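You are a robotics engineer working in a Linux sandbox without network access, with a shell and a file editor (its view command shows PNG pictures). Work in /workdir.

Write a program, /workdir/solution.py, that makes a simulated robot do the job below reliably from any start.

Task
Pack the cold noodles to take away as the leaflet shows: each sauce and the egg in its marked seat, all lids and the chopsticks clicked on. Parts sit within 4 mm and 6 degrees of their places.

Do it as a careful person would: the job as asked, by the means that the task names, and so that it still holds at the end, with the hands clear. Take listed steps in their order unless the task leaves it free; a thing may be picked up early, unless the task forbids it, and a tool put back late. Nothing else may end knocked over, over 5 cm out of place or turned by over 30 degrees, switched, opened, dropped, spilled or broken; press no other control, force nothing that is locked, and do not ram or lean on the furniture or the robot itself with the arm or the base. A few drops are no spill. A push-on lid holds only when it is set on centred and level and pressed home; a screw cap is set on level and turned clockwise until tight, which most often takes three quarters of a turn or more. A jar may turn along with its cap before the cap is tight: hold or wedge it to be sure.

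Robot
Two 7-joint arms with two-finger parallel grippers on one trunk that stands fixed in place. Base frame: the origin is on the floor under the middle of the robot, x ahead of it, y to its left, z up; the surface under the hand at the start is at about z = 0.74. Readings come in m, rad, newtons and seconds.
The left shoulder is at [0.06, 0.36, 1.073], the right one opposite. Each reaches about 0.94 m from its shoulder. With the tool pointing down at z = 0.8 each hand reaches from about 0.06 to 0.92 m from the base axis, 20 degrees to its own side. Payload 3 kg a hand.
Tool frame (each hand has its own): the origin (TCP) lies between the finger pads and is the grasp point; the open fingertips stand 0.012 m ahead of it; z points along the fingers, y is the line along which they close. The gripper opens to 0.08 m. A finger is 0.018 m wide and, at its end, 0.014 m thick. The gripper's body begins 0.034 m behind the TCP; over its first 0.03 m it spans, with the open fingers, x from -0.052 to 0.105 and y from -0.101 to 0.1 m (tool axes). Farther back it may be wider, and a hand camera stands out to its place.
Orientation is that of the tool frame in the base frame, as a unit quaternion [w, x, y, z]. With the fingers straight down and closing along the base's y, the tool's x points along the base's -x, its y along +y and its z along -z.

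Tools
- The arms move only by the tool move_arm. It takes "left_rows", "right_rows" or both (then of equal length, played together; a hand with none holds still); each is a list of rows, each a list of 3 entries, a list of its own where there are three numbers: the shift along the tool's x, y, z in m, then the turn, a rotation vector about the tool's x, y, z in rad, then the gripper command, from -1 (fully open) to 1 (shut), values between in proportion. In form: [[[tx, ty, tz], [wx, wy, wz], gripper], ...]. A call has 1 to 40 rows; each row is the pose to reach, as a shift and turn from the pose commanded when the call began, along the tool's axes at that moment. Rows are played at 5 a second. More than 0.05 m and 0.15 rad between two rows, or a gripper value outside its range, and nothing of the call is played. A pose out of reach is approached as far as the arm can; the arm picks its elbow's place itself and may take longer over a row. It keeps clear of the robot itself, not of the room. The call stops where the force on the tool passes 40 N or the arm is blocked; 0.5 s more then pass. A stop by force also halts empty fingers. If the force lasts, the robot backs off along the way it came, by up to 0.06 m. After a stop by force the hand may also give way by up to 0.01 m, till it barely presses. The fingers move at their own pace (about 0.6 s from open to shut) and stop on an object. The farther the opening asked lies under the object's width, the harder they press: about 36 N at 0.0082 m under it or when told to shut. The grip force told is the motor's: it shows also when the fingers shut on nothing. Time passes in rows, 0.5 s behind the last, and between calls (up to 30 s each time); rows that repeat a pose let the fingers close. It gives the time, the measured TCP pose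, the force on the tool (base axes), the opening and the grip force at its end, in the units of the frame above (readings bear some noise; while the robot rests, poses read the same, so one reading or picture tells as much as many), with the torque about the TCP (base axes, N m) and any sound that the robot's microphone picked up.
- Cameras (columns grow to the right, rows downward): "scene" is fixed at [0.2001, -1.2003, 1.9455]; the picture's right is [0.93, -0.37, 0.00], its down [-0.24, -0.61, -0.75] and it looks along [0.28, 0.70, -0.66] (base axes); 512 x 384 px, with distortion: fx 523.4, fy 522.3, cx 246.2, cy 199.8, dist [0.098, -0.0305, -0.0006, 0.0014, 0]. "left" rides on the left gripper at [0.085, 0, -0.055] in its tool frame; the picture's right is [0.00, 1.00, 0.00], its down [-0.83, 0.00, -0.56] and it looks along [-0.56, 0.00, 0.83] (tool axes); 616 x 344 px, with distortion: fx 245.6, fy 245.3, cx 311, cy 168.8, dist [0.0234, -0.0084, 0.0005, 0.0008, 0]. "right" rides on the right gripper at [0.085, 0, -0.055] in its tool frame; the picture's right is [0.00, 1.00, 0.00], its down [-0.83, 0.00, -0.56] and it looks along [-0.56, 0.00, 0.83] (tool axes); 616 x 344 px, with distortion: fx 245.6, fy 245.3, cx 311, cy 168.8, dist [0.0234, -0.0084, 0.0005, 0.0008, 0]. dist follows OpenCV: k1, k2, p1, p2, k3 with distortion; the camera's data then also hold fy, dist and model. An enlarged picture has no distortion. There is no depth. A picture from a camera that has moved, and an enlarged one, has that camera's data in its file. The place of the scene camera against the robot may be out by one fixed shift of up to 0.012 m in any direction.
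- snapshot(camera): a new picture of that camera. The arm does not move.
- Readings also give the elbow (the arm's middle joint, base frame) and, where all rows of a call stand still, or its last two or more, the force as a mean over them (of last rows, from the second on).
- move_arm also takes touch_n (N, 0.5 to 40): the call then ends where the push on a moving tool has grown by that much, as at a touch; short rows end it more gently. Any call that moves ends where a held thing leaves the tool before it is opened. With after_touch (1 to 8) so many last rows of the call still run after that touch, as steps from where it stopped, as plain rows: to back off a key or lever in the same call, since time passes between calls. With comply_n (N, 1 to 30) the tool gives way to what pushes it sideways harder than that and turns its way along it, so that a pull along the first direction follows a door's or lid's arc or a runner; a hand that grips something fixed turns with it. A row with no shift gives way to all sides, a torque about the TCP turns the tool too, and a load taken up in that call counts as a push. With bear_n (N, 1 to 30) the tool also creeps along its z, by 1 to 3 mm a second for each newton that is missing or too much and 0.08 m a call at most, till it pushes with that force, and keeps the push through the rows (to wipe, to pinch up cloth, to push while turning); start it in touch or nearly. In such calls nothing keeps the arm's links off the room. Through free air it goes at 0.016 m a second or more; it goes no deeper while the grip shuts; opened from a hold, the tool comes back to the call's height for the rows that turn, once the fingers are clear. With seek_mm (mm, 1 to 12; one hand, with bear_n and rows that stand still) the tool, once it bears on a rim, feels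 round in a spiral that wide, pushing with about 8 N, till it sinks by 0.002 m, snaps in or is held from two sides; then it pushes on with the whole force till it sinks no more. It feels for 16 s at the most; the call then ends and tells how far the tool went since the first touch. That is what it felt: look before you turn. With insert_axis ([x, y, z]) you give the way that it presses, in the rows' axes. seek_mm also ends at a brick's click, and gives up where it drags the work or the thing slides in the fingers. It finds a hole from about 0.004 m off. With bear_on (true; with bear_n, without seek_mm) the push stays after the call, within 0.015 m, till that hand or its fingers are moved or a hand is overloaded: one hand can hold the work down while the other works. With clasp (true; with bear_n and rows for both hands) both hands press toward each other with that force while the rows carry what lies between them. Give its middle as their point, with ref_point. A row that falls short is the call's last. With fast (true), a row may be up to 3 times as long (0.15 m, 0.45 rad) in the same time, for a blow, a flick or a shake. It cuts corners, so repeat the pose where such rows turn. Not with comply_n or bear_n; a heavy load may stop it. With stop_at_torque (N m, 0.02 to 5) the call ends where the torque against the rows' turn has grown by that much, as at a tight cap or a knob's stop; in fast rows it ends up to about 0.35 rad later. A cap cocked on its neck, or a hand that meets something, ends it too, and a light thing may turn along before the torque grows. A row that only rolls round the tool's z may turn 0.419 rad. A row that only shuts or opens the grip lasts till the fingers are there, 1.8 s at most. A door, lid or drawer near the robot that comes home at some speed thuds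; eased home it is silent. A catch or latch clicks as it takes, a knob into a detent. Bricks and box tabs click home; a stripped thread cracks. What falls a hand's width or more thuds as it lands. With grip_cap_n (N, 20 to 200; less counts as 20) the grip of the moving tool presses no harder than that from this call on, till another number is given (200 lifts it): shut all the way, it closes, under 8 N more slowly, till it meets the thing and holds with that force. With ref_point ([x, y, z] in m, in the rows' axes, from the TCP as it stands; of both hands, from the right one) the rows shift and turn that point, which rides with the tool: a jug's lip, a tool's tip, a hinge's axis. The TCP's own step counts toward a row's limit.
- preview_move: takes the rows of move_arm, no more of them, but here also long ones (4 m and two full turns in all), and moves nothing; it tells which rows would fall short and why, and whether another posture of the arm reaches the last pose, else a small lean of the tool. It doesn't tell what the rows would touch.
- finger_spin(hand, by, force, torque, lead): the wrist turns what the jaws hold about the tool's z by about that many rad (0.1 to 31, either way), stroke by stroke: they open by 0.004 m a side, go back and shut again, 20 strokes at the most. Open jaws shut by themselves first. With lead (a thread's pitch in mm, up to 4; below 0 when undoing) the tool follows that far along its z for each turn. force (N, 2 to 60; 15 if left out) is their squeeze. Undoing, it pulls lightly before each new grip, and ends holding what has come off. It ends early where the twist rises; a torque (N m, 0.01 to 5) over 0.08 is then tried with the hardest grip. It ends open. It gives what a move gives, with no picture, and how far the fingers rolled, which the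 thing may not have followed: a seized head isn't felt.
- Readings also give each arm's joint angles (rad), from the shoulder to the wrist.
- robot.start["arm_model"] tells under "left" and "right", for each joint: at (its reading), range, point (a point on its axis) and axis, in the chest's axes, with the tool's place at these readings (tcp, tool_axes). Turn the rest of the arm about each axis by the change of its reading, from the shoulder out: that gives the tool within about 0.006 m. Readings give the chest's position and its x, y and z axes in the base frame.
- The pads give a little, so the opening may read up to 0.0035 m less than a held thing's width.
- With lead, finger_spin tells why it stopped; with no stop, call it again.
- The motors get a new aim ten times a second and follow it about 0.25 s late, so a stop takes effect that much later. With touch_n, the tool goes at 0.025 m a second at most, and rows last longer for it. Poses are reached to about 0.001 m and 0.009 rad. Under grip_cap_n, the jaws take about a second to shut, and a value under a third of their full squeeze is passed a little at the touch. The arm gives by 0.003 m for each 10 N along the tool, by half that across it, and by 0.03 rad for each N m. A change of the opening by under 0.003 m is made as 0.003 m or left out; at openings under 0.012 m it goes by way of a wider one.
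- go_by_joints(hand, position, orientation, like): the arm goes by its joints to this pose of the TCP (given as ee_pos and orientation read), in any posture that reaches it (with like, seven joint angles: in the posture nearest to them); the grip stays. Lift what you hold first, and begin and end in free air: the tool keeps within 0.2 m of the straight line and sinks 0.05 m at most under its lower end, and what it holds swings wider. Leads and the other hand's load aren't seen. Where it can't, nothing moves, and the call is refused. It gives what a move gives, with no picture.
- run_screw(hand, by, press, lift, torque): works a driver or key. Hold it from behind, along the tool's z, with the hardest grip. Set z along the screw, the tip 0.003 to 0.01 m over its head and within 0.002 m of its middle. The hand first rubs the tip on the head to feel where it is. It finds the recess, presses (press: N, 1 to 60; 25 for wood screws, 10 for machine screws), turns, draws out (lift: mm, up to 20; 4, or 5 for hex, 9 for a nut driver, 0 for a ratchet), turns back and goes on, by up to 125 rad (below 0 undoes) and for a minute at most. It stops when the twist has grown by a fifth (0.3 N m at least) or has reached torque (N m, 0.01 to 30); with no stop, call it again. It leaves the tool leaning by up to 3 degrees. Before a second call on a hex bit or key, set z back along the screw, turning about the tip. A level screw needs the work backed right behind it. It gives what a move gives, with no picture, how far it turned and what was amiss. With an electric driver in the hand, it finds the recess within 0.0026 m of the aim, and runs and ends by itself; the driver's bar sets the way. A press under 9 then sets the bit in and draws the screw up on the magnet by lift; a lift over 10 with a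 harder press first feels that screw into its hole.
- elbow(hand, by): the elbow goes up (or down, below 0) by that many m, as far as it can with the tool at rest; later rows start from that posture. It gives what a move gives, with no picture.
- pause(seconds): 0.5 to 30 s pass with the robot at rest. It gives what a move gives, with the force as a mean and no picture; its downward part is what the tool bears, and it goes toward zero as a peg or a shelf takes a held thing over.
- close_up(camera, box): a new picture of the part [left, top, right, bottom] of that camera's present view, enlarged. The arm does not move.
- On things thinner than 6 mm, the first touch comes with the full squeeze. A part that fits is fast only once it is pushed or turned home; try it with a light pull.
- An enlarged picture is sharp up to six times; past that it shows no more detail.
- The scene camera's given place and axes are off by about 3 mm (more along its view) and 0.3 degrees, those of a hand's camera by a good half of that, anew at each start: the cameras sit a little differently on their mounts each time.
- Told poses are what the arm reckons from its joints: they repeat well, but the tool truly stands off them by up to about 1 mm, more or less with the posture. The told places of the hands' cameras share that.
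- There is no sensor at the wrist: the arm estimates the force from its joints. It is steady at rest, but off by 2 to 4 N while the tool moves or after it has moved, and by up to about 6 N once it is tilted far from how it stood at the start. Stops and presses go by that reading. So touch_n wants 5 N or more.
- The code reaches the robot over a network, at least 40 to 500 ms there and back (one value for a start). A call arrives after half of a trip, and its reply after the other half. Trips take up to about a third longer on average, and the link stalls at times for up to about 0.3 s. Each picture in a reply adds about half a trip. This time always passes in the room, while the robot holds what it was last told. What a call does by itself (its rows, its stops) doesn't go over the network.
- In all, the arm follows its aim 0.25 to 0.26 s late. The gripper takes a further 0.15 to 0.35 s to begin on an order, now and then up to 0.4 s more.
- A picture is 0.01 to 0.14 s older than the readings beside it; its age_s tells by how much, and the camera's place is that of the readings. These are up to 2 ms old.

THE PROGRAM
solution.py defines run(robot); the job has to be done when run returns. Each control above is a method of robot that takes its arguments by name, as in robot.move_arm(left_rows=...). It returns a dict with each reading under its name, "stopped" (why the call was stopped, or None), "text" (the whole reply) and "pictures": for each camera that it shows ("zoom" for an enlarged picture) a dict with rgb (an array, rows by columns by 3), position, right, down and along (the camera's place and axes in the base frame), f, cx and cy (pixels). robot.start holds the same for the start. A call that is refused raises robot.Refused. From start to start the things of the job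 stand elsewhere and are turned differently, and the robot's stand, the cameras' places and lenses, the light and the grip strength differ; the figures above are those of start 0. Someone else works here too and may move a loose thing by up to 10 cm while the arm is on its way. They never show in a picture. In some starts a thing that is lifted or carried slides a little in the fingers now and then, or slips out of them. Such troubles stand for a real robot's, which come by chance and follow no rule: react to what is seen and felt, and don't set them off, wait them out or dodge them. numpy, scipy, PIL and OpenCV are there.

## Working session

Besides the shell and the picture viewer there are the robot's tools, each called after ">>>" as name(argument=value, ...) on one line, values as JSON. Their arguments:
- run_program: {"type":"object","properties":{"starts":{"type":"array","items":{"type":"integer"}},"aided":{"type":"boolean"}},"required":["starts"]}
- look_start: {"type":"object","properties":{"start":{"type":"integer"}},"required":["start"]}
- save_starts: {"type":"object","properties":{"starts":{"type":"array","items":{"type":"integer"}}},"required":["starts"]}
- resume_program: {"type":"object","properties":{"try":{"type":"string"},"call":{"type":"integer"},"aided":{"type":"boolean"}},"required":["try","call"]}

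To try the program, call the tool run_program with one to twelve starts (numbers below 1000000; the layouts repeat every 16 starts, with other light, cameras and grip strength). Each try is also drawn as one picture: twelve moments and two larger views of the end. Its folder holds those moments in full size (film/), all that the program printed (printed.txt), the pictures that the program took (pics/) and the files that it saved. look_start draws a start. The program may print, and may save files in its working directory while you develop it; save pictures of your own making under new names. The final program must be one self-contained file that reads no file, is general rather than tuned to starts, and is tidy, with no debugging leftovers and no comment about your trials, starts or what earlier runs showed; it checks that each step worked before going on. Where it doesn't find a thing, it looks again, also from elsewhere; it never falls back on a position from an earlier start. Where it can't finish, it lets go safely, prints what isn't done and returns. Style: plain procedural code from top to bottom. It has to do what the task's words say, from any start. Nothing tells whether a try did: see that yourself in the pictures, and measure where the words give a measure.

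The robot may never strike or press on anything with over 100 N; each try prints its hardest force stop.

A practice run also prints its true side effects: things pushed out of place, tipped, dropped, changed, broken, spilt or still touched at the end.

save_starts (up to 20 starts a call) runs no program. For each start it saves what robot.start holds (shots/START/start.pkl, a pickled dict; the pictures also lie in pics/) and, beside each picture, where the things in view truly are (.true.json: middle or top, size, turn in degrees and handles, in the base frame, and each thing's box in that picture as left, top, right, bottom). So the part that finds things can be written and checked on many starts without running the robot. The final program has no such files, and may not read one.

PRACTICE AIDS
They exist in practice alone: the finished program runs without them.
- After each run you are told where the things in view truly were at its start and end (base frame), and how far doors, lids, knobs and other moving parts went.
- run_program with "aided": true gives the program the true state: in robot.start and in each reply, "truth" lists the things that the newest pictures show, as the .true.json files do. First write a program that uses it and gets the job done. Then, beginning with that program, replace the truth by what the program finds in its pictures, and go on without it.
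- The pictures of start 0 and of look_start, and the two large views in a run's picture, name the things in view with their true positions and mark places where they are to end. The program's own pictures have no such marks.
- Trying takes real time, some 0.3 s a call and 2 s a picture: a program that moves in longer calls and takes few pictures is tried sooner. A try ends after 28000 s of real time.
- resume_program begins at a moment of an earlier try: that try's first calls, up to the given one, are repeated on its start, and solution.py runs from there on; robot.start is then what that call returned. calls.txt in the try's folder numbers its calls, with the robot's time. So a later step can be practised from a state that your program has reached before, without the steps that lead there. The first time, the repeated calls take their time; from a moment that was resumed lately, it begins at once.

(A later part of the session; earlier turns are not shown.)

```bash
cd /workdir && ls && cat build.sh && wc -l src/*.py dev.py && cat src/head.py src/see.py
```

```text
base.py
build.sh
dat2.py
data.py
dev.py
e1.py
e2.py
e3.py
e4.py
e5.py
e6.py
e7.py
e8.py
explore1.py
f1.py
f2.py
f3.py
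g1.py
g2.py
g3.py
g4.py
h1.py
h2.py
h3.py
h4.py
h5.py
h6.py
h7.py
h8.py
i1.py
i2.py
i3.py
i4.py
i5.py
i6.py
i7.py
j1.py
j2.py
j3.py
j4.py
j5.py
j6.py
j7.py
j8.py
j9.py
m1.py
m2.py
m3.py
meas.py
mont.py
old
pics
runs
shots
solution.py
src
start0
t1.py
t2.py
t3.py
t_phys.py
t_plan.py
tlib.py
tx.py
v
#!/bin/bash
# usage: build.sh [extra files appended]
cd /workdir; cat src/head.py src/see.py src/find.py src/motion.py src/plan.py src/job.py "$@" > solution.py; python -m pyflakes solution.py 2>/dev/null; python -c "import solution"; wc -l solution.py
  166 src/find.py
  138 src/head.py
  229 src/job.py
  112 src/motion.py
  108 src/plan.py
  186 src/see.py
   84 dev.py
 1023 total
"""Packs the cold noodles as the leaflet shows: insert, sauce cups, their lids, egg, dome, chopsticks.

Every part is found by its outline in the hand cameras. Before a part is set down, it and its place
are measured in one picture. Lids and chopsticks count as on only once they were heard to snap.
"""
import cv2
import numpy as np
from scipy.spatial.transform import Rotation

TABLE = 0.74
UP = np.array([0.0, 0.0, 1.0])
SHOULDER = {'left': np.array([0.06, 0.36, 1.073]), 'right': np.array([0.06, -0.36, 1.073])}
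OWN_SIDE = {'left': 1, 'right': -1}
OTHER = {'left': 'right', 'right': 'left'}

# The parts in the leaflet's order, each with the thing by which its place is measured.
STEPS = {'insert': 'bowl', 'chilli': 'insert', 'vinegar': 'insert', 'sesame': 'insert',
         'chilli lid': 'chilli', 'vinegar lid': 'vinegar', 'sesame lid': 'sesame',
         'egg': 'insert', 'dome': 'bowl', 'chopsticks': 'dome'}
SAUCES = ('chilli', 'vinegar', 'sesame')
SUPPORTS = {'egg': 'stand', 'chopsticks': 'rest'}
SEAT_ANGLE = {'vinegar': 45, 'chilli': 135, 'sesame': 225, 'egg': 315}
SEAT_CIRCLE = 0.042     # from the insert's middle to a seat's
CLIP_OFFSET = 0.0152    # from the dome's middle to a clip's
DOME_ROOF = 0.058
EGG_WAIST = 0.0235      # from the egg's foot to where it is widest
PACK_YAW = 90           # the way that insert, dome and chopsticks are to lie, which the hands reach best

# Radius and height of each kind of thing; the long ones are a row of such cylinders.
SIZE = {'bowl': (0.076, 0.062), 'insert': (0.072, 0.016), 'cup': (0.0235, 0.030), 'lid': (0.0262, 0.009),
        'egg': (0.021, 0.054), 'dome': (0.080, 0.070), 'chopsticks': (0.012, 0.010),
        'stand': (0.030, 0.015), 'rest': (0.026, 0.012)}
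HALF_LENGTH = {'chopsticks': 0.085, 'rest': 0.05}
# How high over the table a part's foot is once it is set in its place.
PLACE_HEIGHT = {'insert': 0.052, 'cup': 0.056, 'lid': 0.0815, 'egg': 0.056, 'dome': 0.057, 'chopsticks': 0.118}
# Finger openings: to come down round a part, to hold it, and to let it go.
OPENINGS = {'insert': (0.058, 0.038, 0.054), 'cup': (0.064, 0.040, 0.052), 'lid': (0.068, 0.046, 0.057),
            'egg': (0.058, 0.037, 0.048), 'dome': (0.052, 0.023, 0.045), 'chopsticks': (0.038, 0.012, 0.030)}
# How far a held part is kept to the side while the camera looks past it at its place.
STEP_ASIDE = {'insert': 0.08, 'cup': 0.055, 'lid': 0.055, 'egg': 0.055, 'dome': 0, 'chopsticks': 0}
# How much higher a part is carried because it may swing down in the fingers.
SWAY = {'insert': 0.01, 'dome': 0.025, 'chopsticks': 0.03}
# The kinds that snap on: how high over their foot they are pressed, with what opening, and what lean is too much.
PRESSES = {'lid': (0.009, 0, 40), 'dome': (DOME_ROOF, 0.045, 40), 'chopsticks': (0.010, 0.04, 8)}
# The kinds whose turn matters, with the turn after which their outline repeats.
PERIOD = {'insert': 90, 'dome': 180, 'chopsticks': 180}

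state = {}    # the robot, its last readings and what each hand was last told
world = {}    # name -> pose: the middle of the foot (3), the tilt as a level rotation vector (2), the yaw; in degrees
packed = []   # the parts that are in their places


class Trouble(Exception):
    """The job cannot be finished."""


# ---------------------------------------------------------------- geometry

def kind_of(name):
    return 'cup' if name in SAUCES else name.split()[-1]


def heading(angle):
    return np.array([np.cos(np.radians(angle)), np.sin(np.radians(angle)), 0.0])


def wrap(angle, period=360):
    return (angle + period / 2) % period - period / 2


def at_height(p, z):
    return np.array([p[0], p[1], z])


def apart(a, b):
    return np.hypot(a[0] - b[0], a[1] - b[1])


def level(foot, yaw=0):
    return np.array([*foot, 0, 0, yaw])


def tilted(pose):
    return Rotation.from_rotvec([*pose[3:5], 0], degrees=True)


def turned(pose):
    return tilted(pose) * Rotation.from_euler('z', pose[5], degrees=True)


def frame(yaw, lean):
    """The tool's axes. It leans about the line along which the fingers close; a positive lean raises the camera."""
    return Rotation.from_euler('ZY', [yaw, 180 + lean], degrees=True).as_matrix()


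def ride(pose, before, after):
    """The pose of a thing that rides with a tool from one (place, axes) to another."""
    change = after[1] @ before[1].T
    turn = Rotation.from_matrix(change) * turned(pose)
    axis = turn.apply(UP)
    tilt = np.cross(UP, axis) / (np.hypot(*axis[:2]) + 1e-12) * np.degrees(np.arccos(np.clip(axis[2], -1, 1)))
    x, y, _ = (Rotation.from_rotvec(-tilt, degrees=True) * turn).apply([1, 0, 0])
    return np.array([*(after[0] + change @ (pose[:3] - before[0])), *tilt[:2], np.degrees(np.arctan2(y, x))])


def cylinders(name):
    """A known thing as upright cylinders: rows of x, y, radius, top."""
    pose, kind = world[name], kind_of(name)
    radius, height = SIZE[kind]
    if kind == 'egg':
        middles = pose[:3] + tilted(pose).apply([radius * UP, (height - radius) * UP])
        return [(x, y, radius, z + radius) for x, y, z in middles]
    along = np.linspace(-1, 1, 9) * HALF_LENGTH[kind] if kind in HALF_LENGTH else [0]
    return [(x, y, radius, z) for x, y, z in pose[:3] + turned(pose).apply([(x, 0, height) for x in along])]


def obstacles(*skip):
    return np.array([row for name in world if name not in skip for row in cylinders(name)]).reshape(-1, 4)


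def in_bowl(pose):
    return pose[2] > TABLE + 0.035


def turn_between(name, a, b):
    """How far a part has to turn from one pose to another; a round one need not."""
    return wrap(b[5] - a[5], 180) if kind_of(name) in PERIOD else 0


def place_of(name):
    """The pose in which a part is to be set down."""
    kind, base, yaw = kind_of(name), world[STEPS[name]], world[name][5]
    foot = at_height(base, TABLE + PLACE_HEIGHT[kind])
    if name in SEAT_ANGLE:
        foot += SEAT_CIRCLE * heading(base[5] + SEAT_ANGLE[name])
    if kind in PERIOD:
        yaw += wrap((PACK_YAW if kind == 'insert' else world['insert' if kind == 'dome' else 'dome'][5]) - yaw, 180)
    return level(foot, yaw)


# ---------------------------------------------------------------- outlines in pictures
# An outline is a thing's sharp edges as rows of: point (3); the way the edge runs, anticlockwise as seen (3);
# whether the inside is brighter (1), darker (-1) or either (0); and whether the edge shows on the side
# toward the camera (1), on the far side (-1) or on both (0).

def circle(radius, height, sign, side=0, middle=(0, 0, 0)):
    angles = np.linspace(0, 360, int(24 + 900 * radius), endpoint=False)
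    return np.array([(*(middle + radius * heading(a) + height * UP), *heading(a + 90), sign, side) for a in angles])


def edges(corners, sign, side=0):
    rows = []
    for a, b in zip(np.array(corners[:-1]), np.array(corners[1:])):
        length = np.linalg.norm(b - a)
        for t in np.linspace(0.0015, length - 0.0015, int(5 + 250 * length)):
            rows.append((*(a + t * (b - a) / length), *((b - a) / length), sign, side))
    return np.array(rows)


def block(length, width, bottom, top, sign, aside=0):
    corners = np.array([(1, -1), (1, 1), (-1, 1), (-1, -1), (1, -1)]) * [length / 2, width / 2] + [0, aside]
    return np.vstack([edges([(*corner, z) for corner in corners], sign, side) for z, side in ((bottom, 1), (top, -1))])


PAD_BORDER = [[(0.009, 0.0498, 0.0094), (0.009, 0.0492, -0.005)], [(0.0075, 0.0487, -0.005), (-0.0083, 0.0485, -0.005)]]
OUTLINES = {
    'bowl': np.vstack([circle(0.076, 0.062, 1), circle(0.073, 0.062, -1)]),
    'insert': np.vstack([circle(0.072, 0.004, 1)]
                        + [circle(radius, 0.016, sign, 0, SEAT_CIRCLE * heading(angle))
                           for angle in SEAT_ANGLE.values() for radius, sign in ((0.025, 1), (0.022, -1))]),
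    'cup': np.vstack([circle(0.0213, 0.0235, 0, -1), circle(0.0216, 0.029, 0, 1), circle(0.0236, 0.0295, 1),
                      circle(0.019, 0, 1, 1)]),
    'sauce': circle(0.0216, 0.024, 0),
    'lid': np.vstack([circle(0.0243, 0.0062, 1), circle(0.0263, 0.0073, 1, -1), circle(0.0264, 0, 1, 1)]),
    'disc': circle(0.0255, 0.007, 1),
    'dome': np.vstack([circle(0.072, 0.0565, 1), circle(0.080, 0.006, 1), circle(0.0738, 0.006, -1)]
                      + [block(0.0318, 0.0076, 0.069, 0.070, 1, side * CLIP_OFFSET) for side in (-1, 1)]),
    'chopsticks': np.vstack([block(0.189, 0.0195, 0.001, 0.009, 0)]    # and, counting thrice, where its ends turn red
                            + 3 * [edges([(side * 0.065, side * y, 0.009) for y in (-0.009, 0.009)], 1) for side in (-1, 1)]),
    'pads': np.vstack([edges([(x, side * y, z) for x, y, z in line[::-side]], -1)
                       for side in (-1, 1) for line in PAD_BORDER]),
}


def egg_rim(eye):
    """The egg's outline from a point in its own frame: a blunt and a pointed half of an ellipsoid."""
    rows = []
    angles = np.radians(np.arange(0, 360, 7))[:, None]
    for half, side in ((EGG_WAIST, -1), (0.0295, 1)):
        radii = np.array([0.0202, 0.0202, half])
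        sight = (eye - EGG_WAIST * UP) / radii
        first = np.cross(sight, [1.0, 0.1, 0.01])
        first, second = (v / np.linalg.norm(v) for v in (first, np.cross(sight, first)))
        spread = np.sqrt(max(0.0, 1 - 1 / (sight @ sight)))
        units = sight / (sight @ sight) + spread * (np.cos(angles) * first + np.sin(angles) * second)
        courses = np.cos(angles) * second - np.sin(angles) * first
        rim = np.c_[units * radii + EGG_WAIST * UP, courses * radii / half, np.tile([1, 0], (len(angles), 1))]
        rows.append(rim[units[:, 2] * side > 0])
    return np.vstack(rows)


def outline_seen(view, shape, pose):
    eye = turned(pose).inv().apply(view['position'] - pose[:3])
    if shape == 'egg':
        return egg_rim(eye)
    rows = OUTLINES[shape]
    return rows[(np.cross(rows[:, 3:6], UP) * (eye - rows[:, :3])).sum(axis=1) * rows[:, 7] >= 0]


def project(view, points):
    """The pixels at which a picture shows points."""
    d = points - view['position']
    depth = np.maximum(d @ view['along'], 0.005)
    x, y = d @ view['right'] / depth, d @ view['down'] / depth
    k1, k2, p1, p2, k3 = view['dist']
    r2 = np.minimum(x * x + y * y, 2.5)
    scale = 1 + r2 * (k1 + r2 * (k2 + r2 * k3))
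    return np.stack([view['f'] * (x * scale + 2 * p1 * x * y + p2 * (r2 + 2 * x * x)) + view['cx'],
                     view['fy'] * (y * scale + 2 * p2 * x * y + p1 * (r2 + 2 * y * y)) + view['cy']], axis=-1)


def sample(image, pixels):
    return cv2.remap(image, pixels.astype(np.float32), None, cv2.INTER_LINEAR)


def hide(view, points):
    """Takes what the points' hull covers out of the free part of a view."""
    hull = cv2.convexHull(np.clip(project(view, points), -2000, 2000).round().astype(np.int32))
    cv2.fillConvexPoly(view['free'], hull, 0)
    cv2.polylines(view['free'], [hull], True, 0, 5)


def prepared(picture):
    """A picture with its smoothed image, its grain, its usual colour and the mask of its free part."""
    image = cv2.GaussianBlur(picture['rgb'].astype(np.float32), (0, 0), 0.8)
    free = np.zeros(image.shape[:2], np.float32)
    free[3:-3, 3:-3] = 1
    grain = max(0.5, float(np.median(np.linalg.norm(np.diff(image, axis=1), axis=2))))
    return {'dist': (0,) * 5, 'fy': picture['f'], **picture, 'image': image, 'free': free, 'grain': grain,
            'usual': np.median(image[:len(image) * 2 // 3], axis=(0, 1))}


def in_view(view, shape, pose):
    """The share of an outline that lies in the free part of a view."""
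    points = pose[:3] + turned(pose).apply(outline_seen(view, shape, pose)[:, :3])
    return sample(view['free'], project(view, points)[:, None]).mean()


def fit(view, shape, pose, slack, windows=(6, 4, 3, 2, 1.5)):
    """Moves an outline onto the picture's edges, held near the given pose by its six slacks.
    Returns the share of the outline that then lies on an edge, and the pose."""
    start, pose, slack = np.array(pose, float), np.array(pose, float), np.array(slack, float)
    for window in windows:
        outline = outline_seen(view, shape, pose)
        points = pose[:3] + turned(pose).apply(outline[:, :3])
        pixels = project(view, points)
        normals = (project(view, points + 1e-4 * turned(pose).apply(outline[:, 3:6])) - pixels)[:, ::-1] * [-1, 1]
        normals /= np.linalg.norm(normals, axis=1)[:, None] + 1e-12
        seen = sample(view['free'], pixels[:, None])[:, 0] > 0.99

        steps = np.arange(-window - 1, window + 1.1, 0.5)
        profile = sample(view['image'], pixels[:, None] + steps[:, None] * normals[:, None])
        fall = profile[:, :-2] - profile[:, 2:]
        signed = outline[:, 6:7] * (fall @ ([2, -2, 0] if shape == 'egg' else [0.3, 0.6, 0.75]))
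        strength = np.where(outline[:, 6:7] == 0, np.linalg.norm(fall, axis=2), signed) / view['grain']
        before, here, after = strength[:, :-2], strength[:, 1:-1], strength[:, 2:]
        merit = np.sqrt(np.maximum(here, 0)) * np.exp(-0.5 * (steps[2:-2] / window) ** 2)
        merit *= (here >= before) & (here > after) & (here > 2.5)
        best = np.arange(len(points)), merit.argmax(axis=1)
        before, here, after = before[best], here[best], after[best]
        offset = steps[2:-2][best[1]] + 0.25 * (after - before) / np.maximum(2 * here - before - after, 1e-6)
        trust = seen * (merit[best] > 0) * np.clip(here / 8, 0, 1)

        nudged = [project(view, near[:3] + turned(near).apply(outline[:, :3])) for near in pose + np.diag(slack) / 100]
        slopes = 100 * ((np.array(nudged) - pixels) * normals).sum(axis=2).T
        drift = (pose - start) / np.maximum(slack, 1e-9)
        step = np.zeros(6)
        for spread in (window / 2, window / 3, window / 4):
            weight = 0.3 * trust / (1 + ((offset - slopes @ step) / spread) ** 2) ** 2
            step = np.linalg.solve(slopes.T @ (weight[:, None] * slopes) + np.eye(6),
                                   slopes.T @ (weight * offset) - drift)
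        pose += step * slack
    on_edge = (trust > 0.4) & (np.abs(offset - slopes @ step) < 0.8)
    return on_edge.sum() / max(seen.sum(), 0.4 * len(seen)), pose


def from_above(view, middle, half, cell):
    """The picture and its free part, drawn on a level grid of 2 * half + 1 cells round a point."""
    xs, ys = (middle[k] + cell * np.arange(-half[k], half[k] + 1) for k in (0, 1))
    pixels = project(view, np.stack(np.meshgrid(xs, ys, [middle[2]], indexing='ij'), axis=-1)[:, :, 0])
    return sample(view['image'], pixels), cv2.erode(sample(view['free'], pixels), np.ones((3, 3)))


def peaks(score, count, radius):
    score, found = score.copy(), []
    for _ in range(count):
        i, j = np.unravel_index(score.argmax(), score.shape)
        found.append((i, j))
        cv2.circle(score, (int(j), int(i)), int(radius), -9, -1)
    return found


def search(view, shape, middle, span, yaws, count=1):
    """Slides a level outline over the view, up to span (x, y) from the middle. Returns the best poses."""
    cell = np.clip((view['position'][2] - middle[2]) / 200, 0.0008, 0.002)
    border = int(np.hypot(*OUTLINES[shape][:, :2].T).max() / cell) + 2
    half = (np.array(span) / cell).astype(int)
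    outlines = [outline_seen(view, shape, level(middle, yaw))[::2] for yaw in yaws]
    score, seen = np.zeros((2, len(yaws), *(2 * half + 1)), np.float32)
    for height in np.unique(OUTLINES[shape][:, 2]):
        plan, shown = from_above(view, middle + height * UP, half + border, cell)
        gx, gy = (cv2.Sobel(plan, cv2.CV_32F, *order) / (8 * view['grain']) for order in ((0, 1), (1, 0)))
        xx, xy, yy = (cv2.GaussianBlur(g.sum(axis=2), (0, 0), 0.7) for g in (gx * gx, gx * gy, gy * gy))
        cosine, sine = shown * (xx - yy) / (xx + yy + 6), shown * 2 * xy / (xx + yy + 6)
        for k, yaw in enumerate(yaws):
            for row in outlines[k][outlines[k][:, 2] == height]:
                i, j = border + np.round((row[0] * heading(yaw) + row[1] * heading(yaw + 90))[:2] / cell).astype(int)
                part = np.s_[i:i + score.shape[1], j:j + score.shape[2]]
                twice = 2 * (np.radians(yaw) + np.arctan2(row[4], row[3]))
                score[k] -= np.float32(np.cos(twice)) * cosine[part] + np.float32(np.sin(twice)) * sine[part]
                seen[k] += shown[part]
    score /= np.maximum(seen, 0.6 * len(outlines[0]))
    return [level(middle + cell * np.array([i - half[0], j - half[1], 0]), yaws[score[:, i, j].argmax()])
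            for i, j in peaks(score.max(axis=0), count, min(0.015, span[0] / 4) / cell)]
```

```bash
cd /workdir && cat src/find.py src/motion.py
```

```text
# ---------------------------------------------------------------- finding the parts
# A tint is a colour against the table's: how much redder, bluer and brighter it is.

TINTS = {'table': (0, 0, 0), 'chilli': (0.85, 0.2, -0.2), 'vinegar': (-0.12, 0.35, -0.27), 'sesame': (-0.04, -0.05, 0.22),
         'egg': (0.17, -0.08, -0.05), 'pale': (-0.22, 0.4, 0.17)}
SEAT_TINTS = {'chilli': (0.4, 0.34, -0.05), 'vinegar': (-0.18, 0.4, -0.18), 'sesame': (-0.08, 0, 0.12),
              'egg': (-0.25, 0.42, 0.22)}
# How much of a thing's outline has to lie on edges for it to count as seen from near by.
LEAST_SHARE = {'bowl': 0.3, 'insert': 0.42, 'cup': 0.3, 'lid': 0.33, 'dome': 0.22, 'chopsticks': 0.35}
# Large things come first, so that no piece of one is taken for a small thing.
SEARCH_ORDER = ('bowl', 'insert', 'dome', 'chopsticks', 'egg', *SAUCES, *(sauce + ' lid' for sauce in SAUCES))
# Where the left hand goes to look over the table, and its lean; mirrored for the right hand.
VIEWPOINTS = ((0.61, 0.04, 1.08, -3), (0.70, 0.2, 1.05, 0), (0.58, 0.2, 1.0, 0))
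WORK_AREA = np.array([0.765, 0, TABLE]), (0.225, 0.45)


def tint(view, rgb):
    logs = np.log((rgb + 3) / (view['usual'] + 3))
    return logs @ np.array([[1, 0, 0], [-1, -1, 0.4], [0, 1, 0]], np.float32)


def tint_at(view, middle, radius):
    """The tint of a level patch; not a number where it is hidden."""
    pixels = project(view, np.array([[middle + radius * k * heading(a) for a in range(0, 360, 30)] for k in (0.5, 1)]))
    shown = sample(view['free'], pixels) > 0.99
    return tint(view, np.median(sample(view['image'], pixels)[shown], axis=0)) if shown.mean() > 0.4 else np.nan


def has_its_colour(view, name, pose):
    height, radius = {'cup': (0.024, 0.015), 'lid': (0.007, 0.018), 'egg': (0.028, 0.012), 'dome': (0.056, 0.05),
                      'chopsticks': (0.01, 0.008), 'insert': (0.004, 0.012), 'bowl': (0.062, 0.0745)}[kind_of(name)]
    seen = tint_at(view, pose[:3] + tilted(pose).apply(height * UP), radius)
    nearest = min(TINTS, key=lambda colour: np.linalg.norm(seen - np.array(TINTS[colour])))
    return nearest == (name if name in TINTS else 'pale')


def by_seat_colours(view, pose):
    """The insert's pose, turned so that the coloured seats lie where they are seen; None where they don't show."""
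    def mismatch(turn):
        return sum(np.linalg.norm(tint_at(view, pose[:3] + 0.004 * UP + SEAT_CIRCLE * heading(pose[5] + turn + angle),
                                          0.011) - np.array(SEAT_TINTS[seat])) for seat, angle in SEAT_ANGLE.items())
    best, second = sorted((0, 90, 180, 270), key=mismatch)[:2]
    return level(pose[:3], pose[5] + best) if mismatch(best) < 0.7 * mismatch(second) else None


def egg_fit(view, middle, standing_height):
    """The best fit of an egg that stands or lies near the line of sight to a point."""
    def on_sight(z):
        return middle + (view['position'] - middle) * (z - middle[2]) / (view['position'][2] - middle[2])
    foot = on_sight(standing_height + 0.026) - 0.026 * UP
    fits = [fit(view, 'egg', level(foot + [x, y, 0]), (0.004, 0.004, 0.002, 0, 0, 0), (9, 6, 4, 2, 1.5))
            for x in (-0.006, 0, 0.006) for y in (-0.006, 0, 0.006)]
    if apart(foot, world.get('stand', foot)) > 0.015 and standing_height < TABLE + 0.03:
        for yaw in range(0, 360, 30):
            pose = np.array([0, 0, 0, *(102 * heading(yaw + 90)[:2]), yaw])
            pose[:3] = on_sight(TABLE + 0.0195) - tilted(pose).apply(0.026 * UP)
            fits.append(fit(view, 'egg', pose, (0.004, 0.004, 0.001, 5, 5, 0), (9, 6, 4, 2, 1.5)))
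    return max(fits, key=lambda result: result[0])


def egg_blobs(view):
    """The egg-sized patches that are somewhat redder than the table round them."""
    cell, middle = 0.002, WORK_AREA[0] + 0.028 * UP
    half = (np.array(WORK_AREA[1]) / cell).astype(int)
    plan, shown = from_above(view, middle, half, cell)
    red, blue, _ = np.moveaxis(tint(view, plan), 2, 0)
    brown = shown * np.clip(red, 0, 0.2) * (red < 0.4) * (blue < 0.08)
    score = cv2.GaussianBlur(brown, (0, 0), 0.009 / cell) - cv2.GaussianBlur(brown, (0, 0), 0.025 / cell)
    return [middle + cell * np.array([i - half[0], j - half[1], 0])
            for i, j in peaks(score, 4, 0.03 / cell) if score[i, j] > 0.06]


def candidates(view, kind):
    """Fits at the most likely places of the whole work area, as (share, pose), for things in full view."""
    shape = {'cup': 'sauce', 'lid': 'disc'}.get(kind, kind)
    if kind == 'egg':
        fits = [egg_fit(view, middle, TABLE + 0.004) for middle in egg_blobs(view)]
    else:
        yaws = np.arange(0, PERIOD[kind], 4 if kind == 'chopsticks' else 6) if kind in PERIOD else [0]
        rise = 0.008 * (kind == 'chopsticks')
        fits = [fit(view, shape, pose, (0.004, 0.004, rise, 0, 0, 10 * (kind in PERIOD)))
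                for pose in search(view, shape, WORK_AREA[0] + rise * UP, WORK_AREA[1], yaws, 4 if shape == kind else 20)]
    return [(share, pose) for share, pose in fits if in_view(view, shape, pose) > 0.85]


def find(views, name):
    """Where the views show a thing on the table, or None."""
    kind = kind_of(name)
    others = obstacles(name, *(packed if name == 'bowl' else [SUPPORTS.get(name)]))
    for view in views:
        if kind not in view:
            view[kind] = candidates(view, kind)
    for share, pose, view in sorted(((*result, view) for view in views for result in view[kind]),
                                    key=lambda result: -result[0]):
        taken = (np.hypot(*(others[:, :2] - pose[:2]).T) < others[:, 2]).any()
        if share > (0.25 if name in ('dome', 'egg') else 0.5) and not taken and (name == 'bowl' or has_its_colour(view, name, pose)):
            pose = by_seat_colours(view, pose) if name == 'insert' else pose
            if pose is not None:
                return pose
    return None


def locate(view, name, span=0.012):
    """The pose of a thing near the place where it is thought to be, or None."""
    kind, guess = kind_of(name), world[name]
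    if kind == 'egg':
        share, pose = egg_fit(view, guess[:3] + tilted(guess).apply(0.026 * UP), max(guess[2], TABLE + 0.002))
        return pose if share > (0.15 if has_its_colour(view, name, pose) else 0.45) else None
    shape = 'sauce' if kind == 'cup' and in_bowl(guess) else kind
    turn = 0 if kind not in PERIOD else 0.3 if name in packed else 10
    yaws = guess[5] + (np.arange(-8, 9, 2) if turn > 1 else np.zeros(1))
    heights, slack = [guess[2]], (0.003, 0.003, 0.002, 0, 0, turn)
    if kind == 'chopsticks':    # too narrow to show their height: in or on the clips, on the table or the rest
        heights = TABLE + np.array([0.1148, 0.121] if in_bowl(guess) else [0, SIZE['rest'][1]])
        slack = (0.003, 0.003, 0.0003, 0.5, 0.5, turn)
    starts = [start for foot in (at_height(guess, z) for z in heights)
              for start in (level(foot, guess[5]), *search(view, shape, foot, (span, span), yaws, 3))]
    share, pose = max((fit(view, shape, start, slack) for start in starts), key=lambda result: result[0])
    if abs(pose[2] - TABLE) < 0.003:
        pose[2] = TABLE
    return pose if share > LEAST_SHARE[kind] else None


def in_fingers(view, hand, name):
    """The pose of a held part, which may have slid down or swung about the line between the pads; or None."""
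    kind, p, (yaw, lean), was = kind_of(name), tool_pose(hand)[0], attitude(hand), world[name]
    if kind == 'egg':    # its outline tells less than the fingers do
        return was
    gripped, fits = turned(was).inv().apply(p - was[:3]), []
    slack = {'insert': (0.002, 2, 2, 2), 'dome': (0.002, 2, 2, 0.3), 'chopsticks': (0.0003, 0.3, 0.3, 2)}
    for drop in [0] if kind == 'chopsticks' else (0, 0.003, 0.006, 0.009):
        for swing in range(-24, 9, 4) if kind in ('insert', 'dome') else [0]:
            guess = ride(was, (p, frame(yaw, lean)), (p - drop * UP, frame(yaw, lean + swing)))
            share, pose = fit(view, kind, guess, (0.002, 0.002, *slack.get(kind, (0.002, 0.3, 0.3, 0))))
            slide = np.linalg.norm(pose[:3] + turned(pose).apply(gripped) - p)
            fits.append((share - 15 * slide - 0.006 * np.hypot(*(pose - was)[3:5]), share, pose))
    _, share, pose = max(fits, key=lambda result: result[0])
    return pose if share > LEAST_SHARE[kind] else None


def hide_fingers(view, p, axes, opening):
    for side in (-1, 1):
        for half_width, corners in ((0.01, ((-0.001, 0.013), (0.015, 0.013), (-0.001, -0.012), (0.018, -0.008))),
                                    (0.011, ((0.002, -0.008), (0.018, -0.008), (0.034, -0.03), (0.034, -0.045),
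                                             (0.002, -0.045)))):
            points = [(x, side * (opening / 2 + y), z) for x in (-half_width, half_width) for y, z in corners]
            hide(view, p + np.array(points) @ axes.T)


def hide_part(view, name):
    height = SIZE[kind_of(name)][1]
    hide(view, np.array([(x, y, z) + radius * heading(a) for x, y, radius, top in cylinders(name)
                         for z in (top - height, top) for a in range(0, 360, 20)]))


def camera_mount(picture, p, axes):
    """Where a hand's camera sits in the tool frame, measured by the border of the wide open pads; or None."""
    view = prepared(picture)
    view['position'] = axes.T @ (picture['position'] - p)
    for way in ('right', 'down', 'along'):
        view[way] = axes.T @ picture[way]
    share, pose = max((fit(view, 'pads', level(0.004 * (np.array(corner) - 1)), (0.003, 0.003, 0.003, 0, 0, 0),
                           (8, 6, 4, 2, 1.5)) for corner in np.ndindex(3, 3, 3)), key=lambda result: result[0])
    return view['position'] - pose[:3] if share > 0.6 else None


# ---------------------------------------------------------------- moving the arms

def tool_pose(hand):
    w, x, y, z = state['reading'][hand + '_orientation']
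    return np.array(state['reading'][hand + '_ee_pos']), Rotation.from_quat([x, y, z, w]).as_matrix()


def attitude(hand):
    """The tool's yaw and lean. The yaw runs on past half a turn, as the wrist does."""
    axes, joints = tool_pose(hand)[1], state['reading'][hand + '_joint angles']
    rough = OWN_SIDE[hand] * np.degrees(joints[6] - joints[0] - joints[2])
    yaw = rough + wrap(np.degrees(np.arctan2(-axes[0, 1], axes[1, 1])) - rough)
    return np.array([yaw, np.degrees(np.arcsin(axes[2, 0]))])


def reach_left(hand, p, yaw, lean):
    """What the arm has to spare at a pose: stretch (m), wrist roll and wrist bend (degrees)."""
    axes = frame(yaw, lean)
    out = at_height(p - SHOULDER[hand], 0)
    out /= np.linalg.norm(out)
    front = out
    for _ in range(3):
        span = p - 0.207 * axes[:, 2] - 0.088 * front - SHOULDER[hand]
        length = np.linalg.norm(span)
        elbow = np.arccos(min(1.0, (length ** 2 + 0.3928 ** 2 - 0.3266 ** 2) / (2 * length * 0.3928)))
        pitch = np.arcsin(span[2] / length) - elbow - 0.211
        forearm = np.cos(pitch) * at_height(span, 0) / np.linalg.norm(span[:2]) + np.sin(pitch) * UP
        front = forearm - (forearm @ axes[:, 2]) * axes[:, 2]
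        bend = np.degrees(np.arcsin(min(1.0, np.linalg.norm(front))))
        front /= np.linalg.norm(front)
    plain = yaw - np.degrees(np.arctan2(out[1], out[0]))
    extra = wrap(np.degrees(np.arctan2(-front @ axes[:, 1], -front @ axes[:, 0])) - plain)
    roll = OWN_SIDE[hand] * (plain + extra)
    return 0.7194 - length, min(122 - roll, 214 + roll), bend if abs(extra) < 70 else 0.0


def pulled_in(hand, p, yaw, lean, spare=0.005):
    """A point, moved toward the shoulder where the arm would have too little stretch to spare."""
    inward = at_height(SHOULDER[hand] - p, 0)
    return p + max(0.0, spare - reach_left(hand, p, yaw, lean)[0]) * inward / np.linalg.norm(inward)


def play(hand, poses, **options):
    """Sends poses (place, axes) as one call. Returns whether it ran to its end."""
    p, axes = tool_pose(hand)
    grip = float(np.clip(1 - state['opening'][hand] / 0.04, -1, 1))
    rows = [[(axes.T @ (q - p)).tolist(), Rotation.from_matrix(axes.T @ turn).as_rotvec().tolist(), grip]
            for q, turn in poses]
    reply = state['reading'] = state['robot'].move_arm(**{hand + '_rows': rows}, **options)
    heard = reply.get('heard') or ''
    if 'snap' in heard or 'pop' in heard:
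        state['snapped'] = heard.rfind('snap') > heard.rfind('pop')
    if state['held']:
        world[state['held']] = ride(world[state['held']], (p, axes), tool_pose(hand))
    return not reply['stopped']


def move(hand, p, yaw, lean, speed=0.18, detour=False, **options):
    """A straight, eased move; with detour it bends to stay in reach. Returns whether the tool got there."""
    start, was = tool_pose(hand)[0], attitude(hand)
    turn = [yaw, lean] - was
    count = int(np.ceil(max(np.linalg.norm(p - start) / speed * 5, np.linalg.norm(turn) / 5.6))) + 1
    ramp = np.minimum(np.minimum(np.arange(count) + 1, count - np.arange(count)), 2)
    poses = []
    for t in np.cumsum(ramp) / ramp.sum():
        q, angles = start + t * (p - start), was + t * turn
        if detour:
            q = pulled_in(hand, q, *angles, min(0.015, 0.2 * t, 0.2 * (1 - t)))
        poses.append((q, frame(*angles)))
    played = all(play(hand, poses[first:first + 25], **options) for first in range(0, count, 25))
    return played and np.linalg.norm(tool_pose(hand)[0] - p) < 0.01


def shift(hand, rise, speed=0.06, **options):
    """Straight up or down from the pose last commanded."""
    p, axes = tool_pose(hand)
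    count = int(np.ceil(abs(rise) / speed * 5))
    return play(hand, [(p + rise * (k + 1) / count * UP, axes) for k in range(count)], **options)


def travel(hand, p, yaw, lean, height=0.95, speed=0.18):
    """Up to a height that is clear of things, across, and down to a pose. Returns whether the tool got there."""
    here = tool_pose(hand)[0]
    stops = [(at_height(here, height), *attitude(hand))] if here[2] < height - 0.003 else []
    stops.append((at_height(p, max(height, p[2])), yaw, lean))
    across = all(move(hand, pulled_in(hand, *stop), *stop[1:], speed, detour=True) for stop in stops)
    return across and (p[2] >= height or move(hand, p, yaw, lean, speed))


def set_fingers(hand, opening):
    state['opening'][hand] = opening
    if not play(hand, [tool_pose(hand)] * 4):
        play(hand, [tool_pose(hand)] * 4)


def holds(hand):
    return state['reading'][hand + '_finger_force'] > 2


def park(hand):
    side = OWN_SIDE[hand]
    spot = np.array([0.5, 0.47 * side, 1.02])
    if np.linalg.norm(tool_pose(hand)[0] - spot) > 0.02:
        travel(hand, spot, side * np.clip(side * attitude(hand)[0], -185, 120), 0)


def use(hand, opening):
    """Gives a hand the room to work, and the opening that it takes on its next move."""
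    park(OTHER[hand])
    state['hand'], state['opening'][hand] = hand, opening
```

```bash
cd /workdir && cat src/plan.py src/job.py
```

```text
# ---------------------------------------------------------------- choosing a grasp

def hand_points(opening):
    """Points on the outside of the hand, in the tool frame."""
    points = [(x, side * (opening / 2 + y), z) for side in (-1, 1) for x in (-0.0085, 0, 0.0085)
              for y, z in ((0, 0.012), (0.014, 0.012), (0, 0), (0.014, 0), (0.016, -0.008), (0.021, -0.015),
                           (0.026, -0.022))]
    points += [(side * x, y, z) for side in (-1, 1) for y in np.linspace(-0.102, 0.102, 13)
               for x, z in ((0.02, -0.034), (0.025, -0.045), (0.028, -0.1))]
    points += [(x, y, z) for y in (-0.014, 0.014)
               for x, z in ((-0.054, -0.04), (-0.054, -0.08), (0.097, -0.046), (0.074, -0.059), (0.113, -0.068))]
    points += [(*(0.055 * heading(a)[:2]), -0.105) for a in range(0, 360, 45)]
    return np.array(points)


def pose_cost(hand, p, yaw, lean, points, things):
    """Grows as the arm nears its limits or the hand nears other things; infinite where the pose won't do."""
    if not -270 < OWN_SIDE[hand] * yaw < 150:
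        return np.inf
    stretch, roll, bend = reach_left(hand, p, yaw, lean)
    if stretch < 0.002 or roll < 4:
        return np.inf
    q = p + points @ frame(yaw, lean).T
    beside = np.hypot(q[:, None, 0] - things[:, 0], q[:, None, 1] - things[:, 1]) - things[:, 2]
    gaps = np.append(np.maximum(beside, q[:, None, 2] - things[:, 3]).min(axis=0),
                     q[points[:, 2] < -0.03, 2].min() - TABLE)
    if gaps.min() < 0.001:
        return np.inf
    near = np.maximum(0, 1 - np.array([stretch / 0.025, roll / 25, bend / 25]))
    return ((near ** 2).sum() + 5 * (bend < 12) + 2 * (np.maximum(0, 1 - gaps / 0.012) ** 2).sum()
            + 0.05 * np.maximum(0, 1 - gaps / 0.03).sum() + 0.0005 * abs(OWN_SIDE[hand] * yaw + 140))


def tip_drop(lean):
    """How far the fingers' lowest edge lies under the TCP."""
    return 0.012 * np.cos(np.radians(lean)) + 0.007 * abs(np.sin(np.radians(lean)))


def grips(name):
    """The ways to hold a part: the hand's yaw against it (None for any), how far off its middle, and the leans
    at which it is taken up and set down. An egg that lies is stood up by the change of lean."""
    kind, leans = kind_of(name), range(-15 if name == 'chopsticks' else 5, 50, 5)
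    if kind == 'egg' and np.hypot(*world[name][3:5]) > 45:
        return [(turn, 0, *pair[::way]) for turn, way in ((0, 1), (180, -1))
                for pair in ((45, -30), (45, -20), (35, -30), (35, -20))]
    turns, offsets = {'insert': ((45, 135, 225, 315), [0.0025]), 'dome': ((90, 270), [CLIP_OFFSET]),
                      'chopsticks': ((0, 180), (0.032, 0.042, 0.08))}.get(kind, ([None], [0]))
    return [(turn, offset, lean, lean) for turn in turns for offset in offsets for lean in leans]


def grip_point(kind, pose, yaw, lean, offset):
    """Where the TCP is when it holds a part."""
    if kind == 'egg':
        return pose[:3] + tilted(pose).apply(0.023 * UP) - 0.005 * frame(yaw, lean)[:, 2]
    tips = {'insert': 0.0065, 'cup': 0.015, 'lid': 0.002, 'dome': DOME_ROOF + 0.002, 'chopsticks': 0.0015}[kind]
    return pose[:3] + tilted(pose).apply(offset * heading(yaw) + tips * UP) + tip_drop(lean) * UP


def in_the_way(name, pose):
    """What the hand has to miss at a part; not the things that the part rests in."""
    return obstacles(name, *(('bowl', 'insert', STEPS[name]) if in_bowl(pose) else [SUPPORTS.get(name)]))


def best_yaw(hand, name, pose, turn, offset, lean, opening):
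    """(cost, yaw) of the best way to hold a part at a pose."""
    yaws = np.arange(-270, 270, 4) if turn is None else pose[5] + turn + np.array([-720, -360, 0, 360])
    kind, points, things = kind_of(name), hand_points(opening), in_the_way(name, pose)
    return min((pose_cost(hand, grip_point(kind, pose, yaw, lean, offset), yaw, lean, points, things), yaw)
               for yaw in yaws)


def choose_grasp(name):
    """The best hand, with the yaws and leans that both take a part up and set it in its place."""
    kind, options = kind_of(name), []
    wide, _, loose = OPENINGS[kind]
    wide = loose + 0.003 if in_bowl(world[name]) else wide
    for hand in SHOULDER:
        for turn, offset, take_lean, put_lean in grips(name):
            cost, put_yaw = best_yaw(hand, name, place_of(name), turn if kind in PERIOD else None, offset, put_lean, loose)
            if cost < np.inf:
                more, take_yaw = best_yaw(hand, name, world[name], turn, offset, take_lean, wide)
                options.append({'cost': cost + more + ((put_lean - 20) / 35) ** 2 + 15 * offset, 'hand': hand,
                                'take': (take_yaw, take_lean), 'put': (put_yaw, put_lean), 'offset': offset, 'wide': wide})
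    best = min(options, key=lambda option: option['cost'], default={'cost': np.inf})
    return best if best['cost'] < np.inf else None


def press_point(name, yaw, lean):
    """Where the TCP is when the fingertips' lowest edge touches the middle of a part's top.
    The chopsticks would roll, so they get the fingertips' flat ends."""
    slope, edge = np.radians(lean), 0.007 * (lean > 0 and name != 'chopsticks')
    return (world[name][:3] + (PRESSES[kind_of(name)][0] + tip_drop(lean)) * UP
            + (0.012 * np.sin(slope) - edge * np.cos(slope)) * heading(yaw))


def choose_press(name):
    """The best hand, yaw and lean to press straight down on a part with the fingertips."""
    _, opening, most = PRESSES[kind_of(name)]
    yaws = world[name][5] + 90 + np.arange(-720, 721, 180) if name in PERIOD else np.arange(-270, 270, 10)
    things, points = obstacles(name, STEPS[name]), hand_points(opening)
    cost, *best = min((pose_cost(hand, press_point(name, yaw, lean) - 0.008 * UP, yaw, lean, points, things)
                       + (lean / most) ** 2 + 0.3 * (hand != state['hand']) + 0.002 * abs(yaw - attitude(hand)[0]),
                       hand, yaw, lean) for hand in SHOULDER for lean in range(0, 45, 5) for yaw in yaws)
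    if cost == np.inf:
        raise Trouble(f'no hand can press on the {name}')
    return best


# ---------------------------------------------------------------- the job

def look(hand):
    """A view from a hand's camera, with the fingers hidden."""
    view = prepared(state['robot'].snapshot(camera=hand)['pictures'][hand])
    p, axes = tool_pose(hand)
    view['position'] = p + axes @ state['mount'][hand]
    hide_fingers(view, p, axes, state['reading'][hand + '_grip_width'])
    return view


def go_to_viewpoint(hand, viewpoint, opening):
    x, y, z, lean = viewpoint
    use(hand, opening)
    return travel(hand, np.array([x, y * OWN_SIDE[hand], z]), 0, lean)


def calibrate(hand):
    """Measures how a camera sits on its hand, in front of another background if need be."""
    set_fingers(hand, 0.08)
    for viewpoint in VIEWPOINTS:
        state['mount'][hand] = camera_mount(state['robot'].snapshot(camera=hand)['pictures'][hand], *tool_pose(hand))
        if state['mount'][hand] is not None:
            return
        go_to_viewpoint(hand, viewpoint, 0.08)
    raise Trouble(f'the {hand} camera does not show the fingers')


def survey(*wanted):
    """Looks for everything that is still loose on the table, from one viewpoint after another."""
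    loose = [name for name in SEARCH_ORDER if name not in packed and (name != 'bowl' or name in wanted)]
    before, views = dict(world), []
    for hand, viewpoint in [(hand, viewpoint) for hand in (state['hand'], OTHER[state['hand']]) for viewpoint in VIEWPOINTS]:
        go_to_viewpoint(hand, viewpoint, 0)
        views.append(look(hand))
        for name in loose:
            world.pop(name, None)
        for name in loose:
            pose = find(views, name)
            if pose is not None:
                world[name] = pose
        if all(name in world for name in loose):
            break
    missing = [name for name in loose if name not in world]
    if any(name in wanted for name in missing):
        raise Trouble('not found: ' + ', '.join(missing))
    world.update({name: before[name] for name in missing})
    for name, support in SUPPORTS.items():
        world.setdefault(support, level(at_height(world[name], TABLE), world[name][5]))
    for name in packed:
        world[name] = world[name] + level(at_height(world['bowl'] - before['bowl'], 0))


def sight(view, base):
    """Measures the bowl or a part in it, and moves all that is packed along. Returns whether it showed."""
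    pose = locate(view, base)
    if pose is None:
        return False
    change = level(at_height(pose - world[base], 0))
    for name in ['bowl', *packed]:
        world[name] = world[name] + change
    world[base][5] = pose[5]
    return True


def pick_up(name, grasp):
    """Comes down on a part that two looks show at rest, and grips it. Returns whether it is held."""
    kind, hand, (yaw, lean) = kind_of(name), grasp['hand'], grasp['take']
    first_look = 0.1 if kind == 'chopsticks' else 0.05    # from higher up, both their ends show
    use(hand, grasp['wide'])
    if not travel(hand, grip_point(kind, world[name], yaw, lean, grasp['offset']) + first_look * UP, yaw, lean):
        return False
    for rise, allowed in ((0.035, 0.015), (0, 0.0035)):
        pose = locate(look(hand), name)
        if pose is None or apart(pose, world[name]) > allowed:
            return False
        if rise or kind != 'chopsticks':
            yaw += turn_between(name, world[name], pose)
            world[name] = pose
        p = grip_point(kind, world[name], yaw, lean, grasp['offset'])
        if not move(hand, p + rise * UP, yaw, lean, 0.05, touch_n=9):
            return False
    set_fingers(hand, OPENINGS[kind][1])
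    if not holds(hand):
        set_fingers(hand, grasp['wide'])
        return False
    state['held'], state['taken at'] = name, (p, yaw, lean)
    return True


def let_go(hand):
    name, state['held'] = state['held'], None
    set_fingers(hand, OPENINGS[kind_of(name)][2])
    shift(hand, 0.045)


def put_back():
    """Returns a part that is still in the fingers to where it was taken from."""
    hand = state['hand']
    if state['held'] and holds(hand):
        p, yaw, lean = state['taken at']
        if travel(hand, p + (0.02 + SWAY.get(state['held'], 0)) * UP, yaw, lean, speed=0.12):
            move(hand, p, yaw, lean, 0.02, touch_n=7)
            let_go(hand)
    if not holds(hand):
        state['held'] = None


def setting_pose(hand, name):
    """The tool's place, yaw and lean that bring the held part level into its place."""
    held, goal, (p, axes), (yaw, lean) = world[name], place_of(name), tool_pose(hand), attitude(hand)
    lean = np.clip(lean - held[3:5] @ heading(yaw + 90)[:2], -30, 48)
    yaw += turn_between(name, held, goal)
    held = ride(held, (p, axes), (p, frame(yaw, lean)))
    core = 0.4 * SIZE[kind_of(name)][1] * UP
    return p + goal[:3] + core - held[:3] - tilted(held).apply(core), yaw, lean


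def set_down(name, grasp):
    """Carries the held part to the bowl, measures both and sets it in. Returns whether it was let go there."""
    kind, hand = kind_of(name), grasp['hand']
    over_place = grip_point(kind, place_of(name), *grasp['put'], grasp['offset'])
    hang = over_place[2] - place_of(name)[2] + SWAY.get(kind, 0)
    height = obstacles(name)[:, 3].max() + 0.015 + hang
    for more in (0, 0.02, -0.02):
        aside = (STEP_ASIDE[kind] + more) * heading(grasp['put'][0])
        if not travel(hand, at_height(over_place + aside, height), *grasp['put'], height, 0.12) or not holds(hand):
            return False
        view = look(hand)
        pose = in_fingers(view, hand, name)
        if pose is None or kind == 'dome' and np.hypot(*pose[3:5]) > 6:
            return False
        world[name] = pose
        for part in [name] * (kind != 'dome') + [part for part in packed[1:] if STEPS[name] == 'insert']:
            hide_part(view, part)
        if not sight(view, STEPS[name]):
            continue
        p, yaw, lean = setting_pose(hand, name)
        if not (move(hand, at_height(p, height), yaw, lean, 0.1) and move(hand, p + 0.018 * UP, yaw, lean, 0.06)):
            return False
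        state['snapped'] = False
        move(hand, p - 0.001 * UP, yaw, lean, 0.02, touch_n=12 if name == 'chopsticks' else 7)
        if tool_pose(hand)[0][2] < p[2] + 0.009 or state['snapped'] or not holds(hand):
            let_go(hand)
            world[name] = place_of(name)
            return True
    return False


def sits_in_place(name):
    """Whether a look shows a part in its place."""
    view = look(state['hand'])
    if name in ('insert', 'chopsticks'):
        sight(view, STEPS[name])
    goal, pose = place_of(name), locate(view, name, 0.02)
    if pose is None:
        return False
    world[name] = pose
    near = apart(pose, goal) < (0.0045 if kind_of(name) in PRESSES else 0.0033) and abs(pose[2] - goal[2]) < 0.006
    return near and abs(turn_between(name, pose, goal)) < 5


def press_home(name):
    """Presses on a part that lies in its place, harder until it snaps. Returns whether it did."""
    hand, yaw, lean = choose_press(name)
    use(hand, 0.06)
    if not travel(hand, press_point(name, yaw, lean) + 0.05 * UP, yaw, lean, obstacles()[:, 3].max() + 0.04):
        return False
    if not (state['snapped'] or name == 'chopsticks' or sits_in_place(name)):
        return False
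    set_fingers(hand, PRESSES[kind_of(name)][1])
    for most in (10, 18) if name == 'chopsticks' else (28,):    # a long, hard push drags them along the clips
        move(hand, press_point(name, yaw, lean) + (0.006 if name == 'chopsticks' else 0.002) * UP, yaw, lean, 0.04, touch_n=9)
        unloaded = state['reading'][hand + '_contact_force'][2]
        for _ in range(10):
            pressing = shift(hand, -0.004 if most > 20 else -0.003, 0.015)
            push = state['reading'][hand + '_contact_force'][2] - unloaded
            if not pressing or push > most or state['snapped'] and (push > 15 or name == 'chopsticks'):
                break
        shift(hand, 0.06)
        if state['snapped']:
            return True
    return False


def made_fast(name):
    """Checks a part that was set down, and presses it home if it is one that snaps."""
    if name == 'chopsticks':
        return (state['snapped'] or press_home(name)) and sits_in_place(name)
    return press_home(name) if kind_of(name) in PRESSES else sits_in_place(name)


def pack(name):
    for _ in range(8):
        grasp = choose_grasp(name)
        if grasp and pick_up(name, grasp) and set_down(name, grasp):
            if made_fast(name):
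                packed.append(name)
                return
        elif state['held'] and holds(state['hand']):
            put_back()
            survey('bowl', name)
        else:
            state['held'] = None
            survey(name)
    raise Trouble(f'the {name} would not go into its place')


def run(robot):
    world.clear()
    packed.clear()
    state.update({'robot': robot, 'reading': robot.start, 'hand': 'right', 'held': None, 'snapped': False,
                  'opening': {}, 'mount': {}})
    try:
        for hand in SHOULDER:
            state['opening'][hand] = robot.start[hand + '_grip_width']
        for hand in SHOULDER:
            calibrate(hand)
        survey(*SEARCH_ORDER)
        for name in STEPS:
            pack(name)
        print('The noodles are packed.')
    except (Trouble, robot.Refused) as trouble:
        print(f'Stopped, {trouble}. Not done:', ', '.join(name for name in STEPS if name not in packed))
        put_back()
    for hand in (state['hand'], OTHER[state['hand']]):
        park(hand)
```

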